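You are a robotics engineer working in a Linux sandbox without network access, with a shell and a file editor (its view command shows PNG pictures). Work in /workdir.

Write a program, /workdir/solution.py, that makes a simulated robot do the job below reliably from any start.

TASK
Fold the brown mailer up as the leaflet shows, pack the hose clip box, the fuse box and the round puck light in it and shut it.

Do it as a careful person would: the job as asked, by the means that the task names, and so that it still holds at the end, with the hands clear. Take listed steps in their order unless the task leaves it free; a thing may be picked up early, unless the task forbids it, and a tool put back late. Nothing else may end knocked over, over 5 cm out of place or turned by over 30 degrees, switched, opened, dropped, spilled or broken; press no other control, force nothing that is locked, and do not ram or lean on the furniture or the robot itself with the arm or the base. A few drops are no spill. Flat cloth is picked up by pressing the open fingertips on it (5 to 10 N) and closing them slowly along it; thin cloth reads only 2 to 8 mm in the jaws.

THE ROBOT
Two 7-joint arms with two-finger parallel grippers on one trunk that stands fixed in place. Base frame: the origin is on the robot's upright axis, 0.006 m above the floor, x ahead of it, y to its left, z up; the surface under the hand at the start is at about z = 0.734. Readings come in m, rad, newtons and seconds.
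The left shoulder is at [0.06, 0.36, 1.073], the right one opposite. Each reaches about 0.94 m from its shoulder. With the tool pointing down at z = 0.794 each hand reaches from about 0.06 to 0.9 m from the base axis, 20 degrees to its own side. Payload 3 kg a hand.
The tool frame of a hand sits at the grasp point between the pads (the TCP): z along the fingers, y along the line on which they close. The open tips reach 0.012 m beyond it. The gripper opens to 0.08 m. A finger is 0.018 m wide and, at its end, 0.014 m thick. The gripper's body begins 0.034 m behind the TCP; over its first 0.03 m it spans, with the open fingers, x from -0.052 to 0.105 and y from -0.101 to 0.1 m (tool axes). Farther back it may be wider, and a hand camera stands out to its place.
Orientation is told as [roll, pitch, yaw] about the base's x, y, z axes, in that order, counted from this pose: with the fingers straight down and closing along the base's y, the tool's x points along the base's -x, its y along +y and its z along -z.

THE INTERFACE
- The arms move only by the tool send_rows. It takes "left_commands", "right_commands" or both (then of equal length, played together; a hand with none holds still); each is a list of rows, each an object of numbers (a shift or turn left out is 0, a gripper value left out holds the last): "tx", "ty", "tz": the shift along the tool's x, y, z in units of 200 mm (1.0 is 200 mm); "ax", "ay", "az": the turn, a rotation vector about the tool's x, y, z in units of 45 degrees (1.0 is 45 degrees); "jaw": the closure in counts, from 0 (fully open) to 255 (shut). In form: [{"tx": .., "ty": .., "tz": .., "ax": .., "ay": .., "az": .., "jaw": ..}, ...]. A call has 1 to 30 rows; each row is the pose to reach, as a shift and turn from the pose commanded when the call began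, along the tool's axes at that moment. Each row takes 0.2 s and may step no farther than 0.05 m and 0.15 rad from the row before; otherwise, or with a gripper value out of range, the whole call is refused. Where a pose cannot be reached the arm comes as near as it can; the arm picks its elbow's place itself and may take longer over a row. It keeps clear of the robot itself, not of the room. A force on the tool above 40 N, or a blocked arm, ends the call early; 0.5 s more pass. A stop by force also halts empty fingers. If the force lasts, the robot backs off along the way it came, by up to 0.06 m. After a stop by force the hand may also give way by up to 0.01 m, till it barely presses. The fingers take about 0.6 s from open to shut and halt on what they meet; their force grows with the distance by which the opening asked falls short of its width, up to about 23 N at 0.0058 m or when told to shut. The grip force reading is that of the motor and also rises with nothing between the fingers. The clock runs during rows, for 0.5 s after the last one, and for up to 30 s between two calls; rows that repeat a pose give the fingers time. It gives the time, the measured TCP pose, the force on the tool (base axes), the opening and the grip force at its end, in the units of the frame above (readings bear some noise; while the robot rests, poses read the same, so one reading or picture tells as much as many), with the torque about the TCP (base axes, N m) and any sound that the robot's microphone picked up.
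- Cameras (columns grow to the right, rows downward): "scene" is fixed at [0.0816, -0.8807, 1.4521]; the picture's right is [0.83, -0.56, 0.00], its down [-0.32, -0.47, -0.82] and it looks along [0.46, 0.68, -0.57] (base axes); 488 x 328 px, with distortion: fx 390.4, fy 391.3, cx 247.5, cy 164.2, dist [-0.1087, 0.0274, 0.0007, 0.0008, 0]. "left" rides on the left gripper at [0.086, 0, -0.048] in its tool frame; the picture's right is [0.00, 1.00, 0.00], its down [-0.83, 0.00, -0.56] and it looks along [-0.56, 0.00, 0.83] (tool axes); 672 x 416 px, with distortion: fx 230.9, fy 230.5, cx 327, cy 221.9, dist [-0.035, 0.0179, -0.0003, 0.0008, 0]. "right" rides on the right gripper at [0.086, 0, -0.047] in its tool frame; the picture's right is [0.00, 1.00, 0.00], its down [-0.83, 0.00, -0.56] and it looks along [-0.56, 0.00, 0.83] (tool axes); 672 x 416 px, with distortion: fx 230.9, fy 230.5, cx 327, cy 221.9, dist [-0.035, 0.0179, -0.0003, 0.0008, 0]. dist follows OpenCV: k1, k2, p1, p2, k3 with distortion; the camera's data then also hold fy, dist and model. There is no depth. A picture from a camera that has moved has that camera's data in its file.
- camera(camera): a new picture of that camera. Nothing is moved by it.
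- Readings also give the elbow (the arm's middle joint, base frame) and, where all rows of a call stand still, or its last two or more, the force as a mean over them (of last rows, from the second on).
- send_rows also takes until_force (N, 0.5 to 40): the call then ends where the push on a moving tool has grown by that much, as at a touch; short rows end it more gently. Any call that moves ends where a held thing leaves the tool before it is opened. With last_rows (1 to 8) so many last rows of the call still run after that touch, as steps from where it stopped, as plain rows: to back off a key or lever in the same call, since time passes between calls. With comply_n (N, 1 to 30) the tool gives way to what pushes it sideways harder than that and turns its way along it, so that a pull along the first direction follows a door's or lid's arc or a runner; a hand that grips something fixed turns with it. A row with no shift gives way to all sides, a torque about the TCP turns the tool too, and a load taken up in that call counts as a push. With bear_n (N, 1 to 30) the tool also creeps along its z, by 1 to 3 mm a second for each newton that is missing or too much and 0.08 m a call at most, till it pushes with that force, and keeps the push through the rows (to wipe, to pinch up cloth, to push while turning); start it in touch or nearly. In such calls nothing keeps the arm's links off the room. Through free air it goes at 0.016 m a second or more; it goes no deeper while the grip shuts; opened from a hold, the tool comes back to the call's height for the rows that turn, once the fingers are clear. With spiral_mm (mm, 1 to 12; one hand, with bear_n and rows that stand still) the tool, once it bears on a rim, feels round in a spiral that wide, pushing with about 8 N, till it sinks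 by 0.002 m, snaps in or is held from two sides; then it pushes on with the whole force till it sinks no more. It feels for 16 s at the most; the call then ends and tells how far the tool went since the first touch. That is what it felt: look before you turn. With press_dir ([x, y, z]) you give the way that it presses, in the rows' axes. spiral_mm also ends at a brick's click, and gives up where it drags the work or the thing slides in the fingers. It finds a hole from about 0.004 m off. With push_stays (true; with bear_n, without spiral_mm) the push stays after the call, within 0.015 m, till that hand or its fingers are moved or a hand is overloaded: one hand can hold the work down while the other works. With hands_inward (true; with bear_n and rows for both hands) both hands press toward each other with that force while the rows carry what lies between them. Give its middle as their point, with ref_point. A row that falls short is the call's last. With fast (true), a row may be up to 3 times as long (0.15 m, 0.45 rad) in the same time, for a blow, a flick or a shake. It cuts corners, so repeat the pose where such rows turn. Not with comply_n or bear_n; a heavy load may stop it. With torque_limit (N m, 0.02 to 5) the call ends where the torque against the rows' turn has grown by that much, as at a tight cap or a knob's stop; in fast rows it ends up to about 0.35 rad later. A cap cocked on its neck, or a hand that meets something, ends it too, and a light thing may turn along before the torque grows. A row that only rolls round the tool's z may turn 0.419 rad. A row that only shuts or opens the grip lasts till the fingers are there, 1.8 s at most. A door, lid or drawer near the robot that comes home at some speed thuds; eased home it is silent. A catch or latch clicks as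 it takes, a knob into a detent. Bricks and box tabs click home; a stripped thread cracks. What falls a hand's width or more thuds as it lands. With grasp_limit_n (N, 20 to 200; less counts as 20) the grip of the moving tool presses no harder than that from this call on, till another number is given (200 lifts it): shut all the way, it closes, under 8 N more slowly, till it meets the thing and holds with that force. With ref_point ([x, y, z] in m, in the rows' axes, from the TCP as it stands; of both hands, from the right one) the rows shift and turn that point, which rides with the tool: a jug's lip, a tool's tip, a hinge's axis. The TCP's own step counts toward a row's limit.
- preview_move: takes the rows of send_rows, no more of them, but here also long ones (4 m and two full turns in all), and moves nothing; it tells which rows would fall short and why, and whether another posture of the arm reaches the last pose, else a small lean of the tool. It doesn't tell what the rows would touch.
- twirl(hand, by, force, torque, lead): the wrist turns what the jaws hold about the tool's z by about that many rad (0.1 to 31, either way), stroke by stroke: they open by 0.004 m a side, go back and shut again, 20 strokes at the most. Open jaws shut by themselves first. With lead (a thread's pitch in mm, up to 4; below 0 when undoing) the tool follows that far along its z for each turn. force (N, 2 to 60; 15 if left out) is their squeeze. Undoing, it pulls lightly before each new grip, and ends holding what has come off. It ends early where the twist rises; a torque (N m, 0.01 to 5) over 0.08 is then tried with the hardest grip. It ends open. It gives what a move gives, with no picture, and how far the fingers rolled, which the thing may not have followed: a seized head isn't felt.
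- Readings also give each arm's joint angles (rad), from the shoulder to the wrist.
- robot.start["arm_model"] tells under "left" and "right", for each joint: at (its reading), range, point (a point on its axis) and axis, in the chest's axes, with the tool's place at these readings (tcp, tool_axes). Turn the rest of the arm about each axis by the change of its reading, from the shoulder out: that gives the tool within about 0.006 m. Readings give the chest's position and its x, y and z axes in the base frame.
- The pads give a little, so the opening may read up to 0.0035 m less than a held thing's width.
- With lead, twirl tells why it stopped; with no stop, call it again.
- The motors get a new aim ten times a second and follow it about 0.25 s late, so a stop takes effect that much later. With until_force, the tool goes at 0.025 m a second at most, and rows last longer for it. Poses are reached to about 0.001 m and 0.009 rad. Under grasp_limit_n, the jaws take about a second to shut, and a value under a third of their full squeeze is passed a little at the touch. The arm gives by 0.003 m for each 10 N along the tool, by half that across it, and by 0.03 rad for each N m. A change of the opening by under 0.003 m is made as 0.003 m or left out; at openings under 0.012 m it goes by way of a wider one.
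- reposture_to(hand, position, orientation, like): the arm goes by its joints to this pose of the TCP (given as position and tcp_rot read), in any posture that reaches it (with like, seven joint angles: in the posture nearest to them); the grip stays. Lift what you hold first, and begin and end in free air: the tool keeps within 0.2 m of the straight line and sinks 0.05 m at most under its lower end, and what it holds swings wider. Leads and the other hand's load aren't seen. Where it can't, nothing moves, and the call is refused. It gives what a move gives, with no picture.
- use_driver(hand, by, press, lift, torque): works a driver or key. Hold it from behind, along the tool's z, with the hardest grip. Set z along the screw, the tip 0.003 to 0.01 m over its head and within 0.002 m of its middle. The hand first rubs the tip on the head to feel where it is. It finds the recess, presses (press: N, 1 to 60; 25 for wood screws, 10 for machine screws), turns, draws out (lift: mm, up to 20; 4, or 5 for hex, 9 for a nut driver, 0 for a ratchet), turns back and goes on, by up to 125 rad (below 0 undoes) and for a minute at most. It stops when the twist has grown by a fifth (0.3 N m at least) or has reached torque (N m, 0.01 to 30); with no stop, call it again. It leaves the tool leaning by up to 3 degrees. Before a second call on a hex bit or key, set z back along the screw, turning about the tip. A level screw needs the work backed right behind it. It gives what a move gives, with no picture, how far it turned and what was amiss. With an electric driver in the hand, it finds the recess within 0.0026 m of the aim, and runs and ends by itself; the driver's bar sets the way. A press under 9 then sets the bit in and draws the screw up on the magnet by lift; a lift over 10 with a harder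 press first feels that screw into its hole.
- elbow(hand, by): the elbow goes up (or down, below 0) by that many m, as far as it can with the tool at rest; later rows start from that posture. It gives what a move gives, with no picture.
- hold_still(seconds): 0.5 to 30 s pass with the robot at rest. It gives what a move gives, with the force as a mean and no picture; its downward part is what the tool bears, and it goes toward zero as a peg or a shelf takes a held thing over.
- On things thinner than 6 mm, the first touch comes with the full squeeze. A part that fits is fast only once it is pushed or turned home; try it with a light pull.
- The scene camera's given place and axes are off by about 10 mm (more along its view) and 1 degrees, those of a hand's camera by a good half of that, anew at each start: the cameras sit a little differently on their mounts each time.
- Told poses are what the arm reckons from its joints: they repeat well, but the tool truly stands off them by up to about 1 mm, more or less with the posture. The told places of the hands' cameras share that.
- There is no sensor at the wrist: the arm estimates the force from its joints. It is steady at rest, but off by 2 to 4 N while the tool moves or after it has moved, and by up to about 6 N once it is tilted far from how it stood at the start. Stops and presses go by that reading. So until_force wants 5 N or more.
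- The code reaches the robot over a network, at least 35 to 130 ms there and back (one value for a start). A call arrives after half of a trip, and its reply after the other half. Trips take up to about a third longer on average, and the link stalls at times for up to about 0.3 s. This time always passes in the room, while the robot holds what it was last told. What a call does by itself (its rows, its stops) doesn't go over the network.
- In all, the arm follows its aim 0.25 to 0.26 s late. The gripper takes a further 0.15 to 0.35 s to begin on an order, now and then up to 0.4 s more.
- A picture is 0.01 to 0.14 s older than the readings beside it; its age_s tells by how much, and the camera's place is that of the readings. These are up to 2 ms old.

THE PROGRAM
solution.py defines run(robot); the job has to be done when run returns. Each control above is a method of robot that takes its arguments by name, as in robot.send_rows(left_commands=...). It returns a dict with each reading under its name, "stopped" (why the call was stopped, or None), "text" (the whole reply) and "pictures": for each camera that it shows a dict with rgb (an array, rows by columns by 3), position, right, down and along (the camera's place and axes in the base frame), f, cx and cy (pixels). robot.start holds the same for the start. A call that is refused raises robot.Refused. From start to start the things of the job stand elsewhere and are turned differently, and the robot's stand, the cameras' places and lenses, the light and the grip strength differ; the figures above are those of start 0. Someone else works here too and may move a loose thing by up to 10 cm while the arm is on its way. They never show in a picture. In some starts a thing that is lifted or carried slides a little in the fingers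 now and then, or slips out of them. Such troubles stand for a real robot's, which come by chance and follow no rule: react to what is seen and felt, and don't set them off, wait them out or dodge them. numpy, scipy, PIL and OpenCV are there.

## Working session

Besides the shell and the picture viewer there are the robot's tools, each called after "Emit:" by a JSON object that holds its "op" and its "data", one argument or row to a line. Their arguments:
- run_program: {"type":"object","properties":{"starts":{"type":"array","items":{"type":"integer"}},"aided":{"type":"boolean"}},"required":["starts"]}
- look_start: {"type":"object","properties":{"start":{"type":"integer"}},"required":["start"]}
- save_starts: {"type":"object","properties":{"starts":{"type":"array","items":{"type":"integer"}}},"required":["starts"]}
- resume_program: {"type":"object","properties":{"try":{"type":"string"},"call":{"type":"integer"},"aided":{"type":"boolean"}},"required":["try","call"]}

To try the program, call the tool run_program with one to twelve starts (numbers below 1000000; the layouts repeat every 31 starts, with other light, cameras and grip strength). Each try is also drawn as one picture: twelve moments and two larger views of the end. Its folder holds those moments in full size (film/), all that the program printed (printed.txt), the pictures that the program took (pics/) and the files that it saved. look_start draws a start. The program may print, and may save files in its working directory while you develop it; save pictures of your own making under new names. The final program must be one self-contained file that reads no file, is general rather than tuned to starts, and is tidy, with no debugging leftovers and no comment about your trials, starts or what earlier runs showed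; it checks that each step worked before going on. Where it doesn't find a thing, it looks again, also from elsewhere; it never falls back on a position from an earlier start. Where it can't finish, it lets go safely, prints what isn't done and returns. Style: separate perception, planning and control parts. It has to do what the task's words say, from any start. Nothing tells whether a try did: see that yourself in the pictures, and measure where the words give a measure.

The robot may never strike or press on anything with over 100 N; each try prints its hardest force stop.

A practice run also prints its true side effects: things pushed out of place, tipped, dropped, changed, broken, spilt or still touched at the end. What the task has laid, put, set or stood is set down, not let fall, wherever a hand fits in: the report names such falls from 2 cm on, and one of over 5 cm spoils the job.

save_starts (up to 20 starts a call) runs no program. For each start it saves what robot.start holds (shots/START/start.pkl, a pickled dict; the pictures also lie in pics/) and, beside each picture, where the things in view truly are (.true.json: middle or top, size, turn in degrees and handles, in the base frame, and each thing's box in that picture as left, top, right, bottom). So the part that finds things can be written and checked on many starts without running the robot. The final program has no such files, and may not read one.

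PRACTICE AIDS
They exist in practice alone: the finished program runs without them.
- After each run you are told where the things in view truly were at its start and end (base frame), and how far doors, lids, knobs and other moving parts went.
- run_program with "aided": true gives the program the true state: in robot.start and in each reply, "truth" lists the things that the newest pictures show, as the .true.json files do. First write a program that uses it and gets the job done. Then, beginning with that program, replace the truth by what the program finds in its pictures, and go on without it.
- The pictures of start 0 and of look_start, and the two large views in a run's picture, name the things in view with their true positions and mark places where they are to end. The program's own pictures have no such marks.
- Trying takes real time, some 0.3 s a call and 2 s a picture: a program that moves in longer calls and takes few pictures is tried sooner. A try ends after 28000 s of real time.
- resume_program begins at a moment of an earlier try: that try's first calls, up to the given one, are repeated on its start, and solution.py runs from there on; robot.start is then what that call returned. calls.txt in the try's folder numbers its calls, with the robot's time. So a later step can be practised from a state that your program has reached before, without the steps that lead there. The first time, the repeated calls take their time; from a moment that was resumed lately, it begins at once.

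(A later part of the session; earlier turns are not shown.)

View /tmp/m.png

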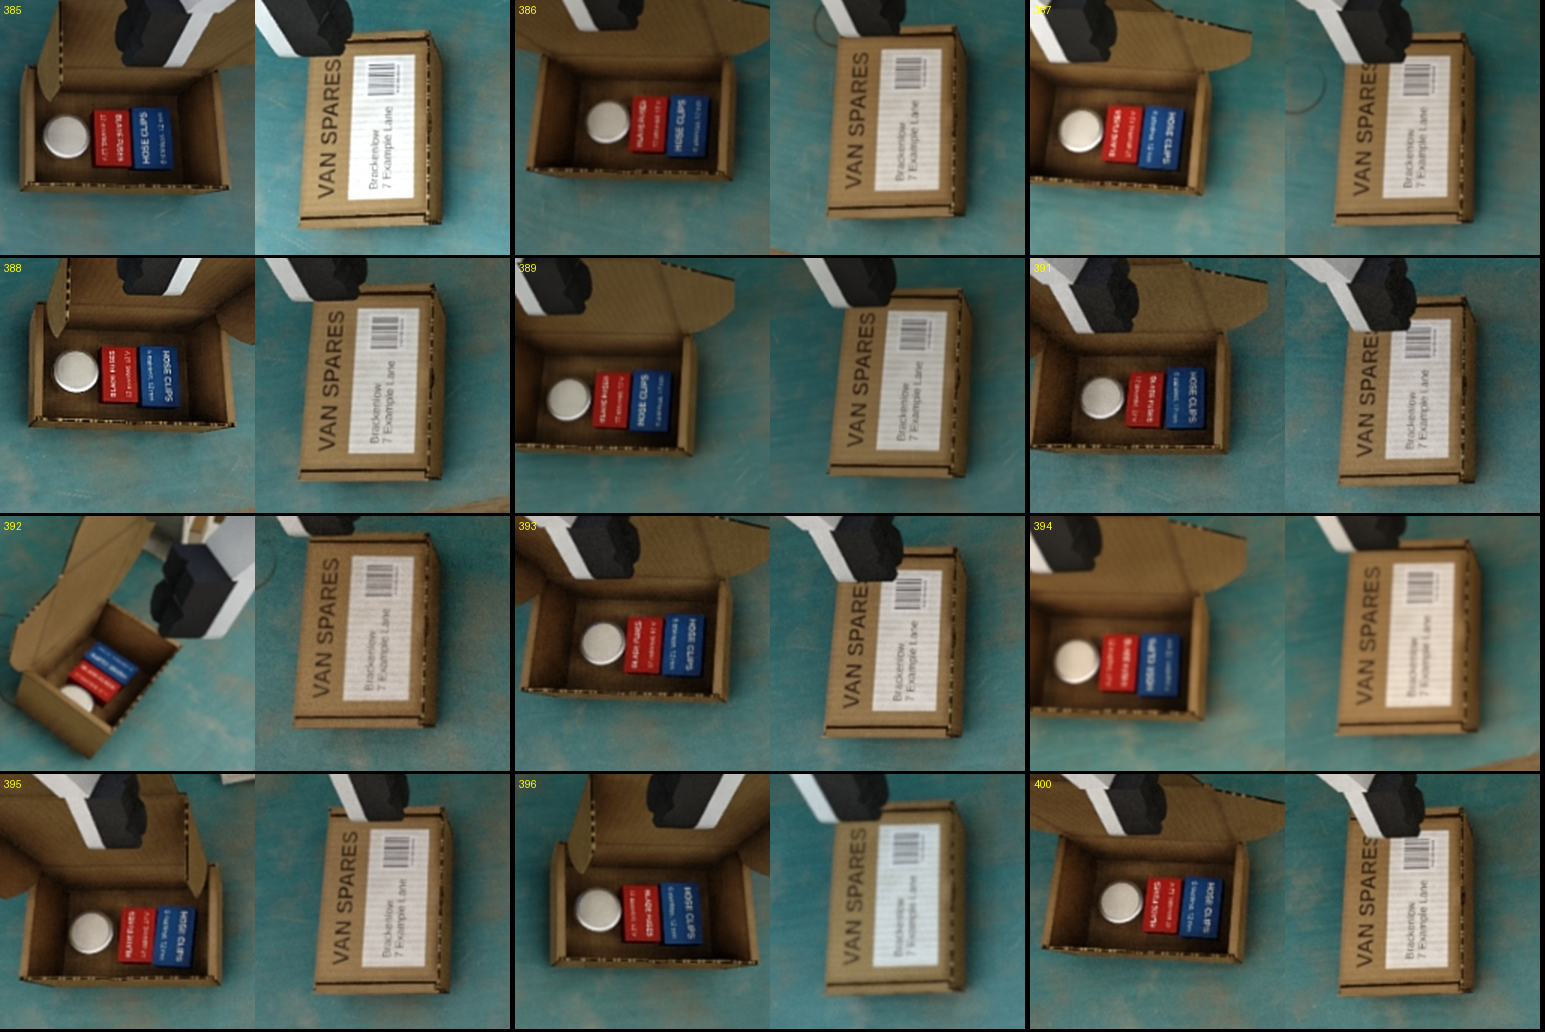

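Emit:
{"op": "run_program", "data": {
  "starts": [406,407,411,421,428,429,430,432,433],
  "aided": false
}}

```text
start 406: the program ran to its end; ended at 403 s after 216 calls; force stops 0; side effects: none; picture: runs/082_start406/film.png
truly, at the start (base frame, m): brown mailer middle [0.563, -0.007, 0.736], turned 132.0 degrees; hose clip box middle [0.607, -0.373, 0.744], turned -123.0 degrees; brown mailer inside top [0.56, -0.009, 0.737], turned 132.0 degrees; fuse box middle [0.411, 0.315, 0.743], turned -98.0 degrees; round puck light middle [0.668, 0.24, 0.743], turned -78.0 degrees; brown mailer left back ear middle [0.578, -0.167, 0.736], turned to 0.0 degrees (shut 90.0, open 0.0); brown mailer left lid wing middle [0.498, -0.225, 0.736], turned to 0.0 degrees (shut 90.0, open 0.0); brown mailer back wall middle [0.49, -0.073, 0.736], turned to -0.0 degrees (shut 90.0, open 0.0); brown mailer lid middle [0.419, -0.138, 0.736], turned to 0.0 degrees (shut 90.0, open 0.0); brown mailer right front ear middle [0.547, 0.154, 0.736], turned to -0.0 degrees (shut 90.0, open 0.0); brown mailer left outer wall middle [0.655, -0.108, 0.736], turned to 0.0 degrees (shut 90.0, open 0.0); brown mailer left wall top middle [0.681, -0.136, 0.736], turned to 0.0 degrees (shut 90.0, open 0.0); brown mailer tuck flap middle [0.351, -0.201, 0.736], turned to -0.0 degrees (shut 90.0, open 0.0); brown mailer left inner wall middle [0.705, -0.163, 0.736], turned to 0.0 degrees (shut 90.0, open 0.0); brown mailer right lid wing middle [0.339, -0.052, 0.736], turned to 0.0 degrees (shut 90.0, open 0.0); brown mailer right inner wall middle [0.42, 0.149, 0.736], turned to 0.0 degrees (shut 90.0, open 0.0)
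truly, at the end (base frame, m): brown mailer middle [0.501, 0.042, 0.736], turned -171.0 degrees; hose clip box middle [0.607, -0.373, 0.744], turned -123.0 degrees; brown mailer inside top [0.501, 0.038, 0.737], turned -171.0 degrees; fuse box middle [0.409, 0.39, 0.743], turned -98.0 degrees; round puck light middle [0.748, 0.29, 0.743], turned -78.0 degrees; brown mailer lid middle [0.53, -0.15, 0.736], turned to 0.0 degrees (shut 90.0, open 0.0); brown mailer back wall middle [0.516, -0.055, 0.736], turned to -0.0 degrees (shut 90.0, open 0.0); brown mailer left front ear middle [0.613, 0.157, 0.736], turned to 0.0 degrees (shut 90.0, open 0.0); brown mailer front wall middle [0.486, 0.138, 0.736], turned to 0.0 degrees (shut 90.0, open 0.0); brown mailer left lid wing middle [0.646, -0.134, 0.736], turned to 0.0 degrees (shut 90.0, open 0.0); brown mailer left back ear middle [0.643, -0.034, 0.736], turned to 0.0 degrees (shut 90.0, open 0.0); brown mailer tuck flap middle [0.544, -0.242, 0.736], turned to 0.0 degrees (shut 90.0, open 0.0); brown mailer right lid wing middle [0.414, -0.169, 0.736], turned to 0.0 degrees (shut 90.0, open 0.0); brown mailer left outer wall middle [0.637, 0.063, 0.736], turned to -0.0 degrees (shut 90.0, open 0.0); brown mailer right back ear middle [0.388, -0.073, 0.736], turned to 0.0 degrees (shut 90.0, open 0.0); brown mailer left wall top middle [0.674, 0.068, 0.736], turned to 0.0 degrees (shut 90.0, open 0.0)
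truly, parts that move: brown mailer left back ear turns from 90 (shut) to 0 (open) degrees: 0 at the start, 0 to 0 on the way, 0 at the end; brown mailer left lid wing turns from 90 (shut) to 0 (open) degrees: 0 at the start, 0 to 0 on the way, 0 at the end; brown mailer back wall turns from 90 (shut) to 0 (open) degrees: -0 at the start, -0 to -0 on the way, -0 at the end; brown mailer lid turns from 90 (shut) to 0 (open) degrees: 0 at the start, 0 to 0 on the way, 0 at the end; brown mailer right front ear turns from 90 (shut) to 0 (open) degrees: -0 at the start, -0 to -0 on the way, 0 at the end; brown mailer left outer wall turns from 90 (shut) to 0 (open) degrees: 0 at the start, 0 to 0 on the way, -0 at the end; brown mailer left wall top turns from 90 (shut) to 0 (open) degrees: 0 at the start, 0 to 0 on the way, 0 at the end; brown mailer tuck flap turns from 90 (shut) to 0 (open) degrees: -0 at the start, -0 to -0 on the way, 0 at the end
While making room: the left hand touched down above the table
While making room: the left hand touched down above the table
While making room: the left hand touched down above the table
While making room: the left hand touched down above the table
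While making room: the left hand touched down above the table
While making room: the left hand touched down above the table
While making room: the left hand touched down above the table
While making room: the left hand touched down above the table
While making room: the left hand touched down above the table
While making room: the left hand touched down above the table
While making room: the left hand touched down above the table
Stopped: the mailer did not get to its place. Not done: raise the front wall, ease the tuck's crease, raise the back wall, fold in the left ears, set the back wall upright, roll in the left wall, fold in the right ears, set the back wall upright, roll in the right wall, pack the hose clip box, pack the round puck light, pack the fuse box, fold the left wing, fold the right wing, fold the tuck, shut the lid.

start 407: the program ran to its end; ended at 1331 s after 635 calls; force stops 0; side effects: none; picture: runs/082_start407/film.png
truly, at the start (base frame, m): brown mailer middle [0.608, 0.009, 0.745], turned 142.0 degrees; hose clip box middle [0.691, -0.286, 0.753], turned 55.0 degrees; brown mailer inside top [0.606, 0.006, 0.747], turned 142.0 degrees; fuse box middle [0.731, 0.205, 0.753], turned 21.0 degrees; round puck light middle [0.528, 0.3, 0.753], turned -67.0 degrees; brown mailer right front ear middle [0.567, 0.165, 0.745], turned to -0.0 degrees (shut 90.0, open 0.0); brown mailer right inner wall middle [0.442, 0.14, 0.745], turned to 0.0 degrees (shut 90.0, open 0.0); brown mailer right wall top middle [0.471, 0.117, 0.745], turned to 0.0 degrees (shut 90.0, open 0.0); brown mailer right outer wall middle [0.5, 0.094, 0.745], turned to 0.0 degrees (shut 90.0, open 0.0); brown mailer left lid wing middle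 [0.58, -0.217, 0.745], turned to 0.0 degrees (shut 90.0, open 0.0); brown mailer left back ear middle [0.649, -0.147, 0.745], turned to 0.0 degrees (shut 90.0, open 0.0); brown mailer front wall middle [0.668, 0.086, 0.745], turned to 0.0 degrees (shut 90.0, open 0.0); brown mailer lid middle [0.488, -0.144, 0.745], turned to 0.0 degrees (shut 90.0, open 0.0); brown mailer back wall middle [0.547, -0.068, 0.745], turned to -0.0 degrees (shut 90.0, open 0.0); brown mailer left wall top middle [0.745, -0.099, 0.745], turned to 0.0 degrees (shut 90.0, open 0.0); brown mailer left outer wall middle [0.716, -0.076, 0.745], turned to 0.0 degrees (shut 90.0, open 0.0)
truly, at the end (base frame, m): brown mailer middle [0.512, 0.004, 0.745], turned 1.0 degrees; brown mailer left wall top middle [0.411, 0.002, 0.814], turned to 87.6 degrees (shut 90.0, open 0.0); brown mailer lid middle [0.512, 0.004, 0.811], turned to 91.4 degrees (shut 90.0, open 0.0); brown mailer back wall middle [0.511, 0.067, 0.78], turned to 90.7 degrees (shut 90.0, open 0.0); brown mailer front wall middle [0.512, -0.061, 0.779], turned to 89.4 degrees (shut 90.0, open 0.0); brown mailer tuck flap middle [0.512, -0.058, 0.778], turned to 88.2 degrees (shut 90.0, open 0.0); brown mailer left lid wing middle [0.42, 0.003, 0.786], turned to 91.9 degrees (shut 90.0, open 0.0); brown mailer right wall top middle [0.612, 0.005, 0.814], turned to 87.6 degrees (shut 90.0, open 0.0); brown mailer left outer wall middle [0.408, 0.002, 0.78], turned to 89.6 degrees (shut 90.0, open 0.0); brown mailer right inner wall middle [0.608, 0.005, 0.78], turned to 91.8 degrees (shut 90.0, open 0.0); brown mailer right outer wall middle [0.615, 0.005, 0.78], turned to 89.6 degrees (shut 90.0, open 0.0)
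truly, parts that move: brown mailer right front ear turns from 90 (shut) to 0 (open) degrees: -0 at the start, -21 to 152.3 on the way, 89.6 at the end; brown mailer right inner wall turns from 90 (shut) to 0 (open) degrees: 0 at the start, 0 to 138.6 on the way, 91.8 at the end; brown mailer right wall top turns from 90 (shut) to 0 (open) degrees: 0 at the start, -0.1 to 91.4 on the way, 87.6 at the end; brown mailer right outer wall turns from 90 (shut) to 0 (open) degrees: 0 at the start, 0 to 90.4 on the way, 89.6 at the end; brown mailer left lid wing turns from 90 (shut) to 0 (open) degrees: 0 at the start, 0 to 158.1 on the way, 91.9 at the end; brown mailer left back ear turns from 90 (shut) to 0 (open) degrees: 0 at the start, -24.5 to 145.8 on the way, 89.6 at the end; brown mailer front wall turns from 90 (shut) to 0 (open) degrees: 0 at the start, 0 to 144.1 on the way, 89.4 at the end; brown mailer lid turns from 90 (shut) to 0 (open) degrees: 0 at the start, -1.3 to 91.4 on the way, 91.4 at the end
The mailer is folded, packed and shut.

start 411: the program ran to its end; ended at 1298 s after 594 calls; force stops 0; side effects: none; picture: runs/082_start411/film.png
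truly, at the start (base frame, m): brown mailer middle [0.459, 0.024, 0.733], turned -94.0 degrees; hose clip box middle [0.568, -0.336, 0.741], turned -102.0 degrees; brown mailer inside top [0.463, 0.024, 0.734], turned -94.0 degrees; fuse box middle [0.518, 0.345, 0.74], turned -89.0 degrees; round puck light middle [0.598, 0.283, 0.74], turned -36.0 degrees; brown mailer left inner wall middle [0.473, 0.236, 0.733], turned to 0.0 degrees (shut 90.0, open 0.0); brown mailer left wall top middle [0.47, 0.199, 0.733], turned to 0.0 degrees (shut 90.0, open 0.0); brown mailer left outer wall middle [0.468, 0.162, 0.733], turned to 0.0 degrees (shut 90.0, open 0.0); brown mailer left back ear middle [0.564, 0.147, 0.733], turned to 0.0 degrees (shut 90.0, open 0.0); brown mailer left front ear middle [0.371, 0.159, 0.733], turned to -0.0 degrees (shut 90.0, open 0.0); brown mailer left lid wing middle [0.662, 0.129, 0.733], turned to 0.0 degrees (shut 90.0, open 0.0); brown mailer right back ear middle [0.547, -0.11, 0.733], turned to 0.0 degrees (shut 90.0, open 0.0); brown mailer right lid wing middle [0.646, -0.106, 0.733], turned to 0.0 degrees (shut 90.0, open 0.0); brown mailer right inner wall middle [0.445, -0.187, 0.733], turned to 0.0 degrees (shut 90.0, open 0.0); brown mailer right wall top middle [0.447, -0.15, 0.733], turned to 0.0 degrees (shut 90.0, open 0.0); brown mailer right outer wall middle [0.45, -0.113, 0.733], turned to 0.0 degrees (shut 90.0, open 0.0)
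truly, at the end (base frame, m): brown mailer middle [0.511, -0.003, 0.733], turned 0.0 degrees; brown mailer left wall top middle [0.411, -0.003, 0.801], turned to 88.1 degrees (shut 90.0, open 0.0); brown mailer lid middle [0.511, -0.002, 0.799], turned to 91.2 degrees (shut 90.0, open 0.0); brown mailer back wall middle [0.511, 0.061, 0.767], turned to 90.9 degrees (shut 90.0, open 0.0); brown mailer front wall middle [0.511, -0.067, 0.767], turned to 89.4 degrees (shut 90.0, open 0.0); brown mailer tuck flap middle [0.511, -0.064, 0.766], turned to 88.4 degrees (shut 90.0, open 0.0); brown mailer left lid wing middle [0.42, -0.002, 0.773], turned to 92.3 degrees (shut 90.0, open 0.0); brown mailer left inner wall middle [0.414, -0.003, 0.768], turned to 91.3 degrees (shut 90.0, open 0.0); brown mailer right wall top middle [0.611, -0.002, 0.801], turned to 87.9 degrees (shut 90.0, open 0.0); brown mailer left outer wall middle [0.407, -0.003, 0.767], turned to 89.6 degrees (shut 90.0, open 0.0); brown mailer right inner wall middle [0.607, -0.002, 0.768], turned to 91.5 degrees (shut 90.0, open 0.0); brown mailer right outer wall middle [0.614, -0.002, 0.767], turned to 89.6 degrees (shut 90.0, open 0.0)
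truly, parts that move: brown mailer left inner wall turns from 90 (shut) to 0 (open) degrees: 0 at the start, 0 to 135.2 on the way, 91.3 at the end; brown mailer left wall top turns from 90 (shut) to 0 (open) degrees: 0 at the start, 0 to 91.3 on the way, 88.1 at the end; brown mailer left outer wall turns from 90 (shut) to 0 (open) degrees: 0 at the start, 0 to 90.4 on the way, 89.6 at the end; brown mailer left back ear turns from 90 (shut) to 0 (open) degrees: 0 at the start, -20.1 to 147.3 on the way, 89.6 at the end; brown mailer left front ear turns from 90 (shut) to 0 (open) degrees: -0 at the start, -20 to 151.9 on the way, 89.6 at the end; brown mailer left lid wing turns from 90 (shut) to 0 (open) degrees: 0 at the start, -0.2 to 158.8 on the way, 92.3 at the end; brown mailer right back ear turns from 90 (shut) to 0 (open) degrees: 0 at the start, -20.1 to 146.7 on the way, 89.6 at the end; brown mailer right lid wing turns from 90 (shut) to 0 (open) degrees: 0 at the start, 0 to 158.9 on the way, 92.4 at the end
The mailer is folded, packed and shut.

start 421: the program ran to its end; ended at 1192 s after 561 calls; force stops 0; side effects: none; picture: runs/082_start421/film.png
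truly, at the start (base frame, m): brown mailer middle [0.49, -0.2, 0.735], turned -92.0 degrees; hose clip box middle [0.471, -0.513, 0.743], turned -50.0 degrees; brown mailer inside top [0.494, -0.2, 0.736], turned -92.0 degrees; fuse box middle [0.743, 0.0, 0.742], turned 155.0 degrees; round puck light middle [0.614, 0.148, 0.742], turned 136.0 degrees; brown mailer left inner wall middle [0.498, 0.011, 0.735], turned to 0.0 degrees (shut 90.0, open 0.0); brown mailer left wall top middle [0.497, -0.026, 0.735], turned to 0.0 degrees (shut 90.0, open 0.0); brown mailer right inner wall middle [0.481, -0.412, 0.735], turned to 0.0 degrees (shut 90.0, open 0.0); brown mailer left outer wall middle [0.495, -0.063, 0.735], turned to 0.0 degrees (shut 90.0, open 0.0); brown mailer right wall top middle [0.483, -0.375, 0.735], turned to 0.0 degrees (shut 90.0, open 0.0); brown mailer left back ear middle [0.591, -0.075, 0.735], turned to 0.0 degrees (shut 90.0, open 0.0); brown mailer right outer wall middle [0.484, -0.338, 0.735], turned to 0.0 degrees (shut 90.0, open 0.0); brown mailer right back ear middle [0.581, -0.333, 0.735], turned to 0.0 degrees (shut 90.0, open 0.0); brown mailer left front ear middle [0.398, -0.068, 0.735], turned to -0.0 degrees (shut 90.0, open 0.0); brown mailer right front ear middle [0.388, -0.325, 0.735], turned to -0.0 degrees (shut 90.0, open 0.0); mailer leaflet middle [0.7, -0.661, 0.866], turned -106.0 degrees
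truly, at the end (base frame, m): brown mailer middle [0.512, 0.005, 0.735], turned 0.0 degrees; brown mailer left wall top middle [0.412, 0.004, 0.803], turned to 87.2 degrees (shut 90.0, open 0.0); brown mailer lid middle [0.512, 0.005, 0.8], turned to 91.1 degrees (shut 90.0, open 0.0); brown mailer back wall middle [0.511, 0.068, 0.769], turned to 91.0 degrees (shut 90.0, open 0.0); brown mailer front wall middle [0.512, -0.06, 0.769], turned to 89.3 degrees (shut 90.0, open 0.0); brown mailer tuck flap middle [0.512, -0.057, 0.768], turned to 88.5 degrees (shut 90.0, open 0.0); brown mailer left lid wing middle [0.421, 0.005, 0.775], turned to 92.5 degrees (shut 90.0, open 0.0); brown mailer left inner wall middle [0.415, 0.004, 0.77], turned to 92.2 degrees (shut 90.0, open 0.0); brown mailer right wall top middle [0.612, 0.005, 0.803], turned to 87.5 degrees (shut 90.0, open 0.0); brown mailer left outer wall middle [0.408, 0.004, 0.769], turned to 89.6 degrees (shut 90.0, open 0.0); brown mailer right inner wall middle [0.608, 0.005, 0.77], turned to 91.9 degrees (shut 90.0, open 0.0); brown mailer right outer wall middle [0.615, 0.005, 0.769], turned to 89.6 degrees (shut 90.0, open 0.0)
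truly, parts that move: brown mailer left inner wall turns from 90 (shut) to 0 (open) degrees: 0 at the start, 0 to 135.2 on the way, 92.2 at the end; brown mailer left wall top turns from 90 (shut) to 0 (open) degrees: 0 at the start, 0 to 91.5 on the way, 87.2 at the end; brown mailer right inner wall turns from 90 (shut) to 0 (open) degrees: 0 at the start, 0 to 139.6 on the way, 91.9 at the end; brown mailer left outer wall turns from 90 (shut) to 0 (open) degrees: 0 at the start, 0 to 90.5 on the way, 89.6 at the end; brown mailer right wall top turns from 90 (shut) to 0 (open) degrees: 0 at the start, -0.1 to 91.4 on the way, 87.5 at the end; brown mailer left back ear turns from 90 (shut) to 0 (open) degrees: 0 at the start, -21.6 to 147.4 on the way, 89.6 at the end; brown mailer right outer wall turns from 90 (shut) to 0 (open) degrees: 0 at the start, -0.1 to 90.4 on the way, 89.6 at the end; brown mailer right back ear turns from 90 (shut) to 0 (open) degrees: 0 at the start, -21.6 to 146.7 on the way, 89.6 at the end
The mailer is folded, packed and shut.

start 428: the program ran to its end; ended at 1317 s after 608 calls; force stops 0; side effects: none; picture: runs/082_start428/film.png
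truly, at the start (base frame, m): brown mailer middle [0.376, 0.035, 0.736], turned -100.0 degrees; hose clip box middle [0.457, -0.247, 0.744], turned -100.0 degrees; brown mailer inside top [0.38, 0.035, 0.737], turned -100.0 degrees; fuse box middle [0.55, 0.225, 0.743], turned 167.0 degrees; round puck light middle [0.322, 0.331, 0.743], turned -81.0 degrees; brown mailer right back ear middle [0.449, -0.109, 0.736], turned to 0.0 degrees (shut 90.0, open 0.0); brown mailer right lid wing middle [0.548, -0.115, 0.736], turned to 0.0 degrees (shut 90.0, open 0.0); brown mailer back wall middle [0.473, 0.018, 0.736], turned to -0.0 degrees (shut 90.0, open 0.0); brown mailer lid middle [0.568, 0.001, 0.736], turned to -0.0 degrees (shut 90.0, open 0.0); brown mailer right outer wall middle [0.352, -0.1, 0.736], turned to 0.0 degrees (shut 90.0, open 0.0); brown mailer right wall top middle [0.346, -0.137, 0.736], turned to 0.0 degrees (shut 90.0, open 0.0); brown mailer right inner wall middle [0.339, -0.173, 0.736], turned to 0.0 degrees (shut 90.0, open 0.0); brown mailer tuck flap middle [0.659, -0.015, 0.736], turned to -0.0 degrees (shut 90.0, open 0.0); brown mailer left back ear middle [0.494, 0.145, 0.736], turned to 0.0 degrees (shut 90.0, open 0.0); brown mailer left lid wing middle [0.589, 0.117, 0.736], turned to 0.0 degrees (shut 90.0, open 0.0); brown mailer right front ear middle [0.259, -0.075, 0.736], turned to -0.0 degrees (shut 90.0, open 0.0)
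truly, at the end (base frame, m): brown mailer middle [0.51, 0.017, 0.736], turned 1.0 degrees; brown mailer left wall top middle [0.41, 0.016, 0.804], turned to 88.1 degrees (shut 90.0, open 0.0); brown mailer lid middle [0.51, 0.018, 0.801], turned to 91.5 degrees (shut 90.0, open 0.0); brown mailer front wall middle [0.511, -0.047, 0.77], turned to 89.3 degrees (shut 90.0, open 0.0); brown mailer back wall middle [0.509, 0.081, 0.77], turned to 90.6 degrees (shut 90.0, open 0.0); brown mailer tuck flap middle [0.511, -0.044, 0.769], turned to 88.1 degrees (shut 90.0, open 0.0); brown mailer left lid wing middle [0.42, 0.017, 0.776], turned to 94.4 degrees (shut 90.0, open 0.0); brown mailer left outer wall middle [0.407, 0.016, 0.77], turned to 89.6 degrees (shut 90.0, open 0.0); brown mailer right wall top middle [0.61, 0.019, 0.804], turned to 87.8 degrees (shut 90.0, open 0.0); brown mailer right inner wall middle [0.607, 0.019, 0.771], turned to 91.6 degrees (shut 90.0, open 0.0); brown mailer right outer wall middle [0.614, 0.019, 0.77], turned to 89.6 degrees (shut 90.0, open 0.0)
truly, parts that move: brown mailer right back ear turns from 90 (shut) to 0 (open) degrees: 0 at the start, -20.4 to 149 on the way, 89.6 at the end; brown mailer right lid wing turns from 90 (shut) to 0 (open) degrees: 0 at the start, 0 to 161.3 on the way, 93.9 at the end; brown mailer back wall turns from 90 (shut) to 0 (open) degrees: -0 at the start, -0 to 145.1 on the way, 90.6 at the end; brown mailer lid turns from 90 (shut) to 0 (open) degrees: -0 at the start, -4.5 to 91.5 on the way, 91.5 at the end; brown mailer right outer wall turns from 90 (shut) to 0 (open) degrees: 0 at the start, -0.3 to 90.5 on the way, 89.6 at the end; brown mailer right wall top turns from 90 (shut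) to 0 (open) degrees: 0 at the start, -0.1 to 90.9 on the way, 87.8 at the end; brown mailer right inner wall turns from 90 (shut) to 0 (open) degrees: 0 at the start, 0 to 140.5 on the way, 91.6 at the end; brown mailer tuck flap turns from 90 (shut) to 0 (open) degrees: -0 at the start, -0 to 112.6 on the way, 88.1 at the end
While making room: the hose clip box is not between the fingers
While trying to pack the fuse box: the fuse box slipped from the fingers
The mailer is folded, packed and shut.

start 429: the program ran to its end; ended at 1385 s after 638 calls; force stops 1, the hardest at 40 N; side effects: none; picture: runs/082_start429/film.png
truly, at the start (base frame, m): brown mailer middle [0.629, 0.04, 0.749], turned 70.0 degrees; hose clip box middle [0.435, -0.203, 0.757], turned -61.0 degrees; brown mailer inside top [0.625, 0.042, 0.751], turned 70.0 degrees; fuse box middle [0.589, 0.349, 0.757], turned 115.0 degrees; round puck light middle [0.404, 0.342, 0.757], turned -137.0 degrees; brown mailer right lid wing middle [0.486, 0.217, 0.749], turned to 0.0 degrees (shut 90.0, open 0.0); brown mailer left outer wall middle [0.582, -0.089, 0.749], turned to 0.0 degrees (shut 90.0, open 0.0); brown mailer left wall top middle [0.569, -0.124, 0.749], turned to 0.0 degrees (shut 90.0, open 0.0); brown mailer left inner wall middle [0.557, -0.159, 0.749], turned to 0.0 degrees (shut 90.0, open 0.0); brown mailer left front ear middle [0.676, -0.114, 0.749], turned to -0.0 degrees (shut 90.0, open 0.0); brown mailer left back ear middle [0.494, -0.048, 0.749], turned to 0.0 degrees (shut 90.0, open 0.0); brown mailer right back ear middle [0.582, 0.194, 0.749], turned to 0.0 degrees (shut 90.0, open 0.0); brown mailer tuck flap middle [0.359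, 0.138, 0.749], turned to -0.0 degrees (shut 90.0, open 0.0); brown mailer lid middle [0.446, 0.107, 0.749], turned to -0.0 degrees (shut 90.0, open 0.0); brown mailer front wall middle [0.721, 0.007, 0.749], turned to 0.0 degrees (shut 90.0, open 0.0); brown mailer back wall middle [0.537, 0.074, 0.749], turned to -0.0 degrees (shut 90.0, open 0.0)
truly, at the end (base frame, m): brown mailer middle [0.514, 0.008, 0.749], turned 1.0 degrees; brown mailer left wall top middle [0.413, 0.006, 0.817], turned to 87.5 degrees (shut 90.0, open 0.0); brown mailer lid middle [0.514, 0.008, 0.815], turned to 91.4 degrees (shut 90.0, open 0.0); brown mailer back wall middle [0.512, 0.071, 0.783], turned to 90.7 degrees (shut 90.0, open 0.0); brown mailer front wall middle [0.515, -0.057, 0.783], turned to 89.3 degrees (shut 90.0, open 0.0); brown mailer tuck flap middle [0.515, -0.053, 0.782], turned to 88.2 degrees (shut 90.0, open 0.0); brown mailer left lid wing middle [0.422, 0.007, 0.789], turned to 91.8 degrees (shut 90.0, open 0.0); brown mailer left inner wall middle [0.417, 0.006, 0.784], turned to 91.8 degrees (shut 90.0, open 0.0); brown mailer left outer wall middle [0.41, 0.006, 0.783], turned to 89.6 degrees (shut 90.0, open 0.0); brown mailer right wall top middle [0.614, 0.01, 0.817], turned to 87.6 degrees (shut 90.0, open 0.0); brown mailer right inner wall middle [0.61, 0.01, 0.784], turned to 91.7 degrees (shut 90.0, open 0.0); brown mailer right outer wall middle [0.617, 0.01, 0.783], turned to 89.6 degrees (shut 90.0, open 0.0)
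truly, parts that move: brown mailer right lid wing turns from 90 (shut) to 0 (open) degrees: 0 at the start, 0 to 159.1 on the way, 91.9 at the end; brown mailer left outer wall turns from 90 (shut) to 0 (open) degrees: 0 at the start, 0 to 90.4 on the way, 89.6 at the end; brown mailer left wall top turns from 90 (shut) to 0 (open) degrees: 0 at the start, 0 to 91.5 on the way, 87.5 at the end; brown mailer left inner wall turns from 90 (shut) to 0 (open) degrees: 0 at the start, 0 to 137.1 on the way, 91.8 at the end; brown mailer left front ear turns from 90 (shut) to 0 (open) degrees: -0 at the start, -18.9 to 152.4 on the way, 89.6 at the end; brown mailer left back ear turns from 90 (shut) to 0 (open) degrees: 0 at the start, -24.1 to 145.9 on the way, 89.6 at the end; brown mailer right back ear turns from 90 (shut) to 0 (open) degrees: 0 at the start, -24.1 to 146.7 on the way, 89.6 at the end; brown mailer tuck flap turns from 90 (shut) to 0 (open) degrees: -0 at the start, -0 to 109.5 on the way, 88.2 at the end
The mailer is folded, packed and shut.

start 430: the program ran to its end; ended at 1279 s after 580 calls; force stops 0; side effects: none; picture: runs/082_start430/film.png
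truly, at the start (base frame, m): brown mailer middle [0.539, -0.057, 0.749], turned -38.0 degrees; hose clip box middle [0.382, -0.392, 0.757], turned 51.0 degrees; brown mailer inside top [0.541, -0.054, 0.751], turned -38.0 degrees; fuse box middle [0.412, 0.187, 0.757], turned -5.0 degrees; round puck light middle [0.42, 0.31, 0.757], turned -160.0 degrees; brown mailer left lid wing middle [0.565, 0.169, 0.749], turned to 0.0 degrees (shut 90.0, open 0.0); brown mailer right front ear middle [0.582, -0.212, 0.749], turned to -0.0 degrees (shut 90.0, open 0.0); brown mailer front wall middle [0.479, -0.135, 0.749], turned to 0.0 degrees (shut 90.0, open 0.0); brown mailer left back ear middle [0.496, 0.098, 0.749], turned to 0.0 degrees (shut 90.0, open 0.0); brown mailer lid middle [0.657, 0.097, 0.749], turned to -0.0 degrees (shut 90.0, open 0.0); brown mailer tuck flap middle [0.714, 0.17, 0.749], turned to -0.0 degrees (shut 90.0, open 0.0); brown mailer right outer wall middle [0.648, -0.141, 0.749], turned to 0.0 degrees (shut 90.0, open 0.0); brown mailer right wall top middle [0.677, -0.164, 0.749], turned to 0.0 degrees (shut 90.0, open 0.0); brown mailer left inner wall middle [0.371, 0.072, 0.749], turned to 0.0 degrees (shut 90.0, open 0.0); mailer leaflet middle [0.714, -0.466, 0.88], turned -88.0 degrees; brown mailer left wall top middle [0.4, 0.049, 0.749], turned to 0.0 degrees (shut 90.0, open 0.0)
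truly, at the end (base frame, m): brown mailer middle [0.513, 0.003, 0.749], turned 0.0 degrees; brown mailer left wall top middle [0.412, 0.003, 0.817], turned to 88.0 degrees (shut 90.0, open 0.0); brown mailer lid middle [0.513, 0.004, 0.815], turned to 91.2 degrees (shut 90.0, open 0.0); brown mailer front wall middle [0.513, -0.061, 0.783], turned to 89.3 degrees (shut 90.0, open 0.0); brown mailer back wall middle [0.513, 0.067, 0.783], turned to 90.9 degrees (shut 90.0, open 0.0); brown mailer tuck flap middle [0.513, -0.058, 0.782], turned to 88.4 degrees (shut 90.0, open 0.0); brown mailer left lid wing middle [0.422, 0.004, 0.789], turned to 92.1 degrees (shut 90.0, open 0.0); brown mailer left inner wall middle [0.416, 0.003, 0.784], turned to 91.4 degrees (shut 90.0, open 0.0); brown mailer left outer wall middle [0.409, 0.003, 0.783], turned to 89.6 degrees (shut 90.0, open 0.0); brown mailer right wall top middle [0.613, 0.003, 0.817], turned to 87.6 degrees (shut 90.0, open 0.0); brown mailer right inner wall middle [0.609, 0.003, 0.784], turned to 91.8 degrees (shut 90.0, open 0.0); brown mailer right outer wall middle [0.616, 0.003, 0.783], turned to 89.6 degrees (shut 90.0, open 0.0)
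truly, parts that move: brown mailer left lid wing turns from 90 (shut) to 0 (open) degrees: 0 at the start, -0.1 to 158.4 on the way, 92.1 at the end; brown mailer right front ear turns from 90 (shut) to 0 (open) degrees: -0 at the start, -17.8 to 150.1 on the way, 89.6 at the end; brown mailer front wall turns from 90 (shut) to 0 (open) degrees: 0 at the start, 0 to 142.9 on the way, 89.3 at the end; brown mailer left back ear turns from 90 (shut) to 0 (open) degrees: 0 at the start, -19.7 to 144.6 on the way, 89.6 at the end; brown mailer lid turns from 90 (shut) to 0 (open) degrees: -0 at the start, -1.5 to 91.2 on the way, 91.2 at the end; brown mailer tuck flap turns from 90 (shut) to 0 (open) degrees: -0 at the start, -0 to 110.9 on the way, 88.4 at the end; brown mailer right outer wall turns from 90 (shut) to 0 (open) degrees: 0 at the start, -0.1 to 90.4 on the way, 89.6 at the end; brown mailer right wall top turns from 90 (shut) to 0 (open) degrees: 0 at the start, -0.2 to 91.4 on the way, 87.6 at the end
The mailer is folded, packed and shut.

start 432: the program ran to its end; ended at 371 s after 180 calls; force stops 0; side effects: none; picture: runs/082_start432/film.png
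truly, at the start (base frame, m): brown mailer middle [0.389, 0.01, 0.735], turned -76.0 degrees; hose clip box middle [0.372, -0.443, 0.743], turned 96.0 degrees; brown mailer inside top [0.393, 0.011, 0.736], turned -76.0 degrees; fuse box middle [0.654, 0.252, 0.742], turned -152.0 degrees; round puck light middle [0.382, 0.369, 0.742], turned -11.0 degrees; mailer leaflet middle [0.693, -0.355, 0.866], turned -75.0 degrees; brown mailer left back ear middle [0.453, 0.158, 0.735], turned to 0.0 degrees (shut 90.0, open 0.0); brown mailer left lid wing middle [0.552, 0.17, 0.735], turned to 0.0 degrees (shut 90.0, open 0.0); brown mailer left inner wall middle [0.34, 0.216, 0.735], turned to 0.0 degrees (shut 90.0, open 0.0); brown mailer left wall top middle [0.348, 0.18, 0.735], turned to 0.0 degrees (shut 90.0, open 0.0); brown mailer left outer wall middle [0.357, 0.144, 0.735], turned to 0.0 degrees (shut 90.0, open 0.0); brown mailer right inner wall middle [0.439, -0.195, 0.735], turned to 0.0 degrees (shut 90.0, open 0.0); brown mailer right back ear middle [0.514, -0.092, 0.735], turned to 0.0 degrees (shut 90.0, open 0.0); brown mailer right lid wing middle [0.607, -0.058, 0.735], turned to 0.0 degrees (shut 90.0, open 0.0); brown mailer lid middle [0.578, 0.056, 0.735], turned to -0.0 degrees (shut 90.0, open 0.0); brown mailer right wall top middle [0.43, -0.16, 0.735], turned to 0.0 degrees (shut 90.0, open 0.0)
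truly, at the end (base frame, m): brown mailer middle [0.408, 0.083, 0.735], turned -88.0 degrees; hose clip box middle [0.372, -0.443, 0.743], turned 96.0 degrees; brown mailer inside top [0.412, 0.083, 0.736], turned -88.0 degrees; fuse box middle [0.779, 0.43, 0.742], turned -152.0 degrees; round puck light middle [0.382, 0.509, 0.742], turned -11.0 degrees; brown mailer right outer wall middle [0.411, -0.054, 0.735], turned to 0.0 degrees (shut 90.0, open 0.0); brown mailer left back ear middle [0.501, 0.215, 0.735], turned to 1.1 degrees (shut 90.0, open 0.0); brown mailer right wall top middle [0.412, -0.091, 0.735], turned to 0.0 degrees (shut 90.0, open 0.0); brown mailer right back ear middle [0.508, -0.043, 0.735], turned to 0.0 degrees (shut 90.0, open 0.0); brown mailer left outer wall middle [0.404, 0.221, 0.735], turned to -0.0 degrees (shut 90.0, open 0.0); brown mailer left wall top middle [0.403, 0.258, 0.735], turned to 0.0 degrees (shut 90.0, open 0.0); brown mailer right inner wall middle [0.413, -0.128, 0.735], turned to -0.0 degrees (shut 90.0, open 0.0); brown mailer left inner wall middle [0.402, 0.295, 0.735], turned to -0.0 degrees (shut 90.0, open 0.0); brown mailer right front ear middle [0.315, -0.048, 0.735], turned to 0.0 degrees (shut 90.0, open 0.0); brown mailer left lid wing middle [0.6, 0.206, 0.735], turned to 0.0 degrees (shut 90.0, open 0.0); brown mailer right lid wing middle [0.606, -0.029, 0.735], turned to 0.0 degrees (shut 90.0, open 0.0)
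truly, parts that move: brown mailer left back ear turns from 90 (shut) to 0 (open) degrees: 0 at the start, 0 to 1.1 on the way, 1.1 at the end; brown mailer left lid wing turns from 90 (shut) to 0 (open) degrees: 0 at the start, 0 to 0 on the way, 0 at the end; brown mailer left inner wall turns from 90 (shut) to 0 (open) degrees: 0 at the start, 0 to 0 on the way, -0 at the end; brown mailer left wall top turns from 90 (shut) to 0 (open) degrees: 0 at the start, 0 to 0 on the way, 0 at the end; brown mailer left outer wall turns from 90 (shut) to 0 (open) degrees: 0 at the start, 0 to 0 on the way, -0 at the end; brown mailer right inner wall turns from 90 (shut) to 0 (open) degrees: 0 at the start, 0 to 0 on the way, -0 at the end; brown mailer right back ear turns from 90 (shut) to 0 (open) degrees: 0 at the start, 0 to 0 on the way, 0 at the end; brown mailer right lid wing turns from 90 (shut) to 0 (open) degrees: 0 at the start, 0 to 0 on the way, 0 at the end
While making room: the round puck light slipped from the fingers
While trying to raise the front wall: a hand fell short of its aim
While trying to raise the front wall: a hand fell short of its aim
While trying to raise the front wall: a hand fell short of its aim
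While trying to raise the front wall: a hand fell short of its aim
Stopped: could not raise the front wall. Not done: raise the front wall, ease the tuck's crease, raise the back wall, fold in the left ears, set the back wall upright, roll in the left wall, fold in the right ears, set the back wall upright, roll in the right wall, pack the hose clip box, pack the round puck light, pack the fuse box, fold the left wing, fold the right wing, fold the tuck, shut the lid.

start 433: the program ran to its end; ended at 1297 s after 623 calls; force stops 1, the hardest at 40 N; side effects: none; picture: runs/082_start433/film.png
truly, at the start (base frame, m): brown mailer middle [0.546, 0.085, 0.734], turned 179.0 degrees; hose clip box middle [0.635, -0.34, 0.742], turned 5.0 degrees; brown mailer inside top [0.545, 0.081, 0.735], turned 179.0 degrees; fuse box middle [0.398, 0.379, 0.741], turned 39.0 degrees; round puck light middle [0.623, 0.331, 0.741], turned 43.0 degrees; brown mailer front wall middle [0.547, 0.183, 0.734], turned to 0.0 degrees (shut 90.0, open 0.0); brown mailer left front ear middle [0.676, 0.18, 0.734], turned to -0.0 degrees (shut 90.0, open 0.0); brown mailer lid middle [0.543, -0.11, 0.734], turned to -0.0 degrees (shut 90.0, open 0.0); brown mailer left lid wing middle [0.66, -0.112, 0.734], turned to 0.0 degrees (shut 90.0, open 0.0); brown mailer tuck flap middle [0.542, -0.202, 0.734], turned to -0.0 degrees (shut 90.0, open 0.0); brown mailer back wall middle [0.544, -0.013, 0.734], turned to -0.0 degrees (shut 90.0, open 0.0); brown mailer right front ear middle [0.418, 0.183, 0.734], turned to -0.0 degrees (shut 90.0, open 0.0); brown mailer left back ear middle [0.673, -0.014, 0.734], turned to 0.0 degrees (shut 90.0, open 0.0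); brown mailer right lid wing middle [0.425, -0.109, 0.734], turned to 0.0 degrees (shut 90.0, open 0.0); brown mailer left outer wall middle [0.683, 0.083, 0.734], turned to 0.0 degrees (shut 90.0, open 0.0); brown mailer left wall top middle [0.72, 0.083, 0.734], turned to 0.0 degrees (shut 90.0, open 0.0)
truly, at the end (base frame, m): brown mailer middle [0.511, 0.0, 0.734], turned 2.0 degrees; brown mailer left wall top middle [0.411, -0.004, 0.802], turned to 87.7 degrees (shut 90.0, open 0.0); brown mailer lid middle [0.511, 0.0, 0.8], turned to 91.1 degrees (shut 90.0, open 0.0); brown mailer back wall middle [0.509, 0.063, 0.768], turned to 91.0 degrees (shut 90.0, open 0.0); brown mailer front wall middle [0.514, -0.065, 0.768], turned to 89.3 degrees (shut 90.0, open 0.0); brown mailer tuck flap middle [0.513, -0.062, 0.767], turned to 88.5 degrees (shut 90.0, open 0.0); brown mailer left lid wing middle [0.421, -0.003, 0.774], turned to 93.3 degrees (shut 90.0, open 0.0); brown mailer left inner wall middle [0.415, -0.004, 0.769], turned to 91.7 degrees (shut 90.0, open 0.0); brown mailer left outer wall middle [0.408, -0.004, 0.768], turned to 89.6 degrees (shut 90.0, open 0.0); brown mailer right wall top middle [0.611, 0.003, 0.802], turned to 87.4 degrees (shut 90.0, open 0.0); brown mailer right inner wall middle [0.607, 0.003, 0.769], turned to 92.0 degrees (shut 90.0, open 0.0); brown mailer right outer wall middle [0.615, 0.003, 0.768], turned to 89.6 degrees (shut 90.0, open 0.0)
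truly, parts that move: brown mailer front wall turns from 90 (shut) to 0 (open) degrees: 0 at the start, 0 to 144.3 on the way, 89.3 at the end; brown mailer left front ear turns from 90 (shut) to 0 (open) degrees: -0 at the start, -21.7 to 151.5 on the way, 89.6 at the end; brown mailer lid turns from 90 (shut) to 0 (open) degrees: -0 at the start, -4.2 to 91.2 on the way, 91.1 at the end; brown mailer left lid wing turns from 90 (shut) to 0 (open) degrees: 0 at the start, 0 to 160.6 on the way, 93.3 at the end; brown mailer tuck flap turns from 90 (shut) to 0 (open) degrees: -0 at the start, -0 to 109.6 on the way, 88.5 at the end; brown mailer back wall turns from 90 (shut) to 0 (open) degrees: -0 at the start, -0 to 144.3 on the way, 91 at the end; brown mailer right front ear turns from 90 (shut) to 0 (open) degrees: -0 at the start, -21.7 to 151.8 on the way, 89.6 at the end; brown mailer left back ear turns from 90 (shut) to 0 (open) degrees: 0 at the start, -18.4 to 145.7 on the way, 89.6 at the end
While trying to fold in the left ears: stopped in row 1 (right hand): the force on the tool passed its limit at 40 N (the readings are from after the stop); the commanded pose is now the measured one
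While trying to fold in the right ears: stopped in row 2 (left hand): the arm was blocked (arm near the other arm); the commanded pose is now the measured one
While trying to withdraw: stopped in row 2 (right hand): the arm was blocked (arm near the other arm); the commanded pose is now the measured one
The mailer is folded, packed and shut.
```

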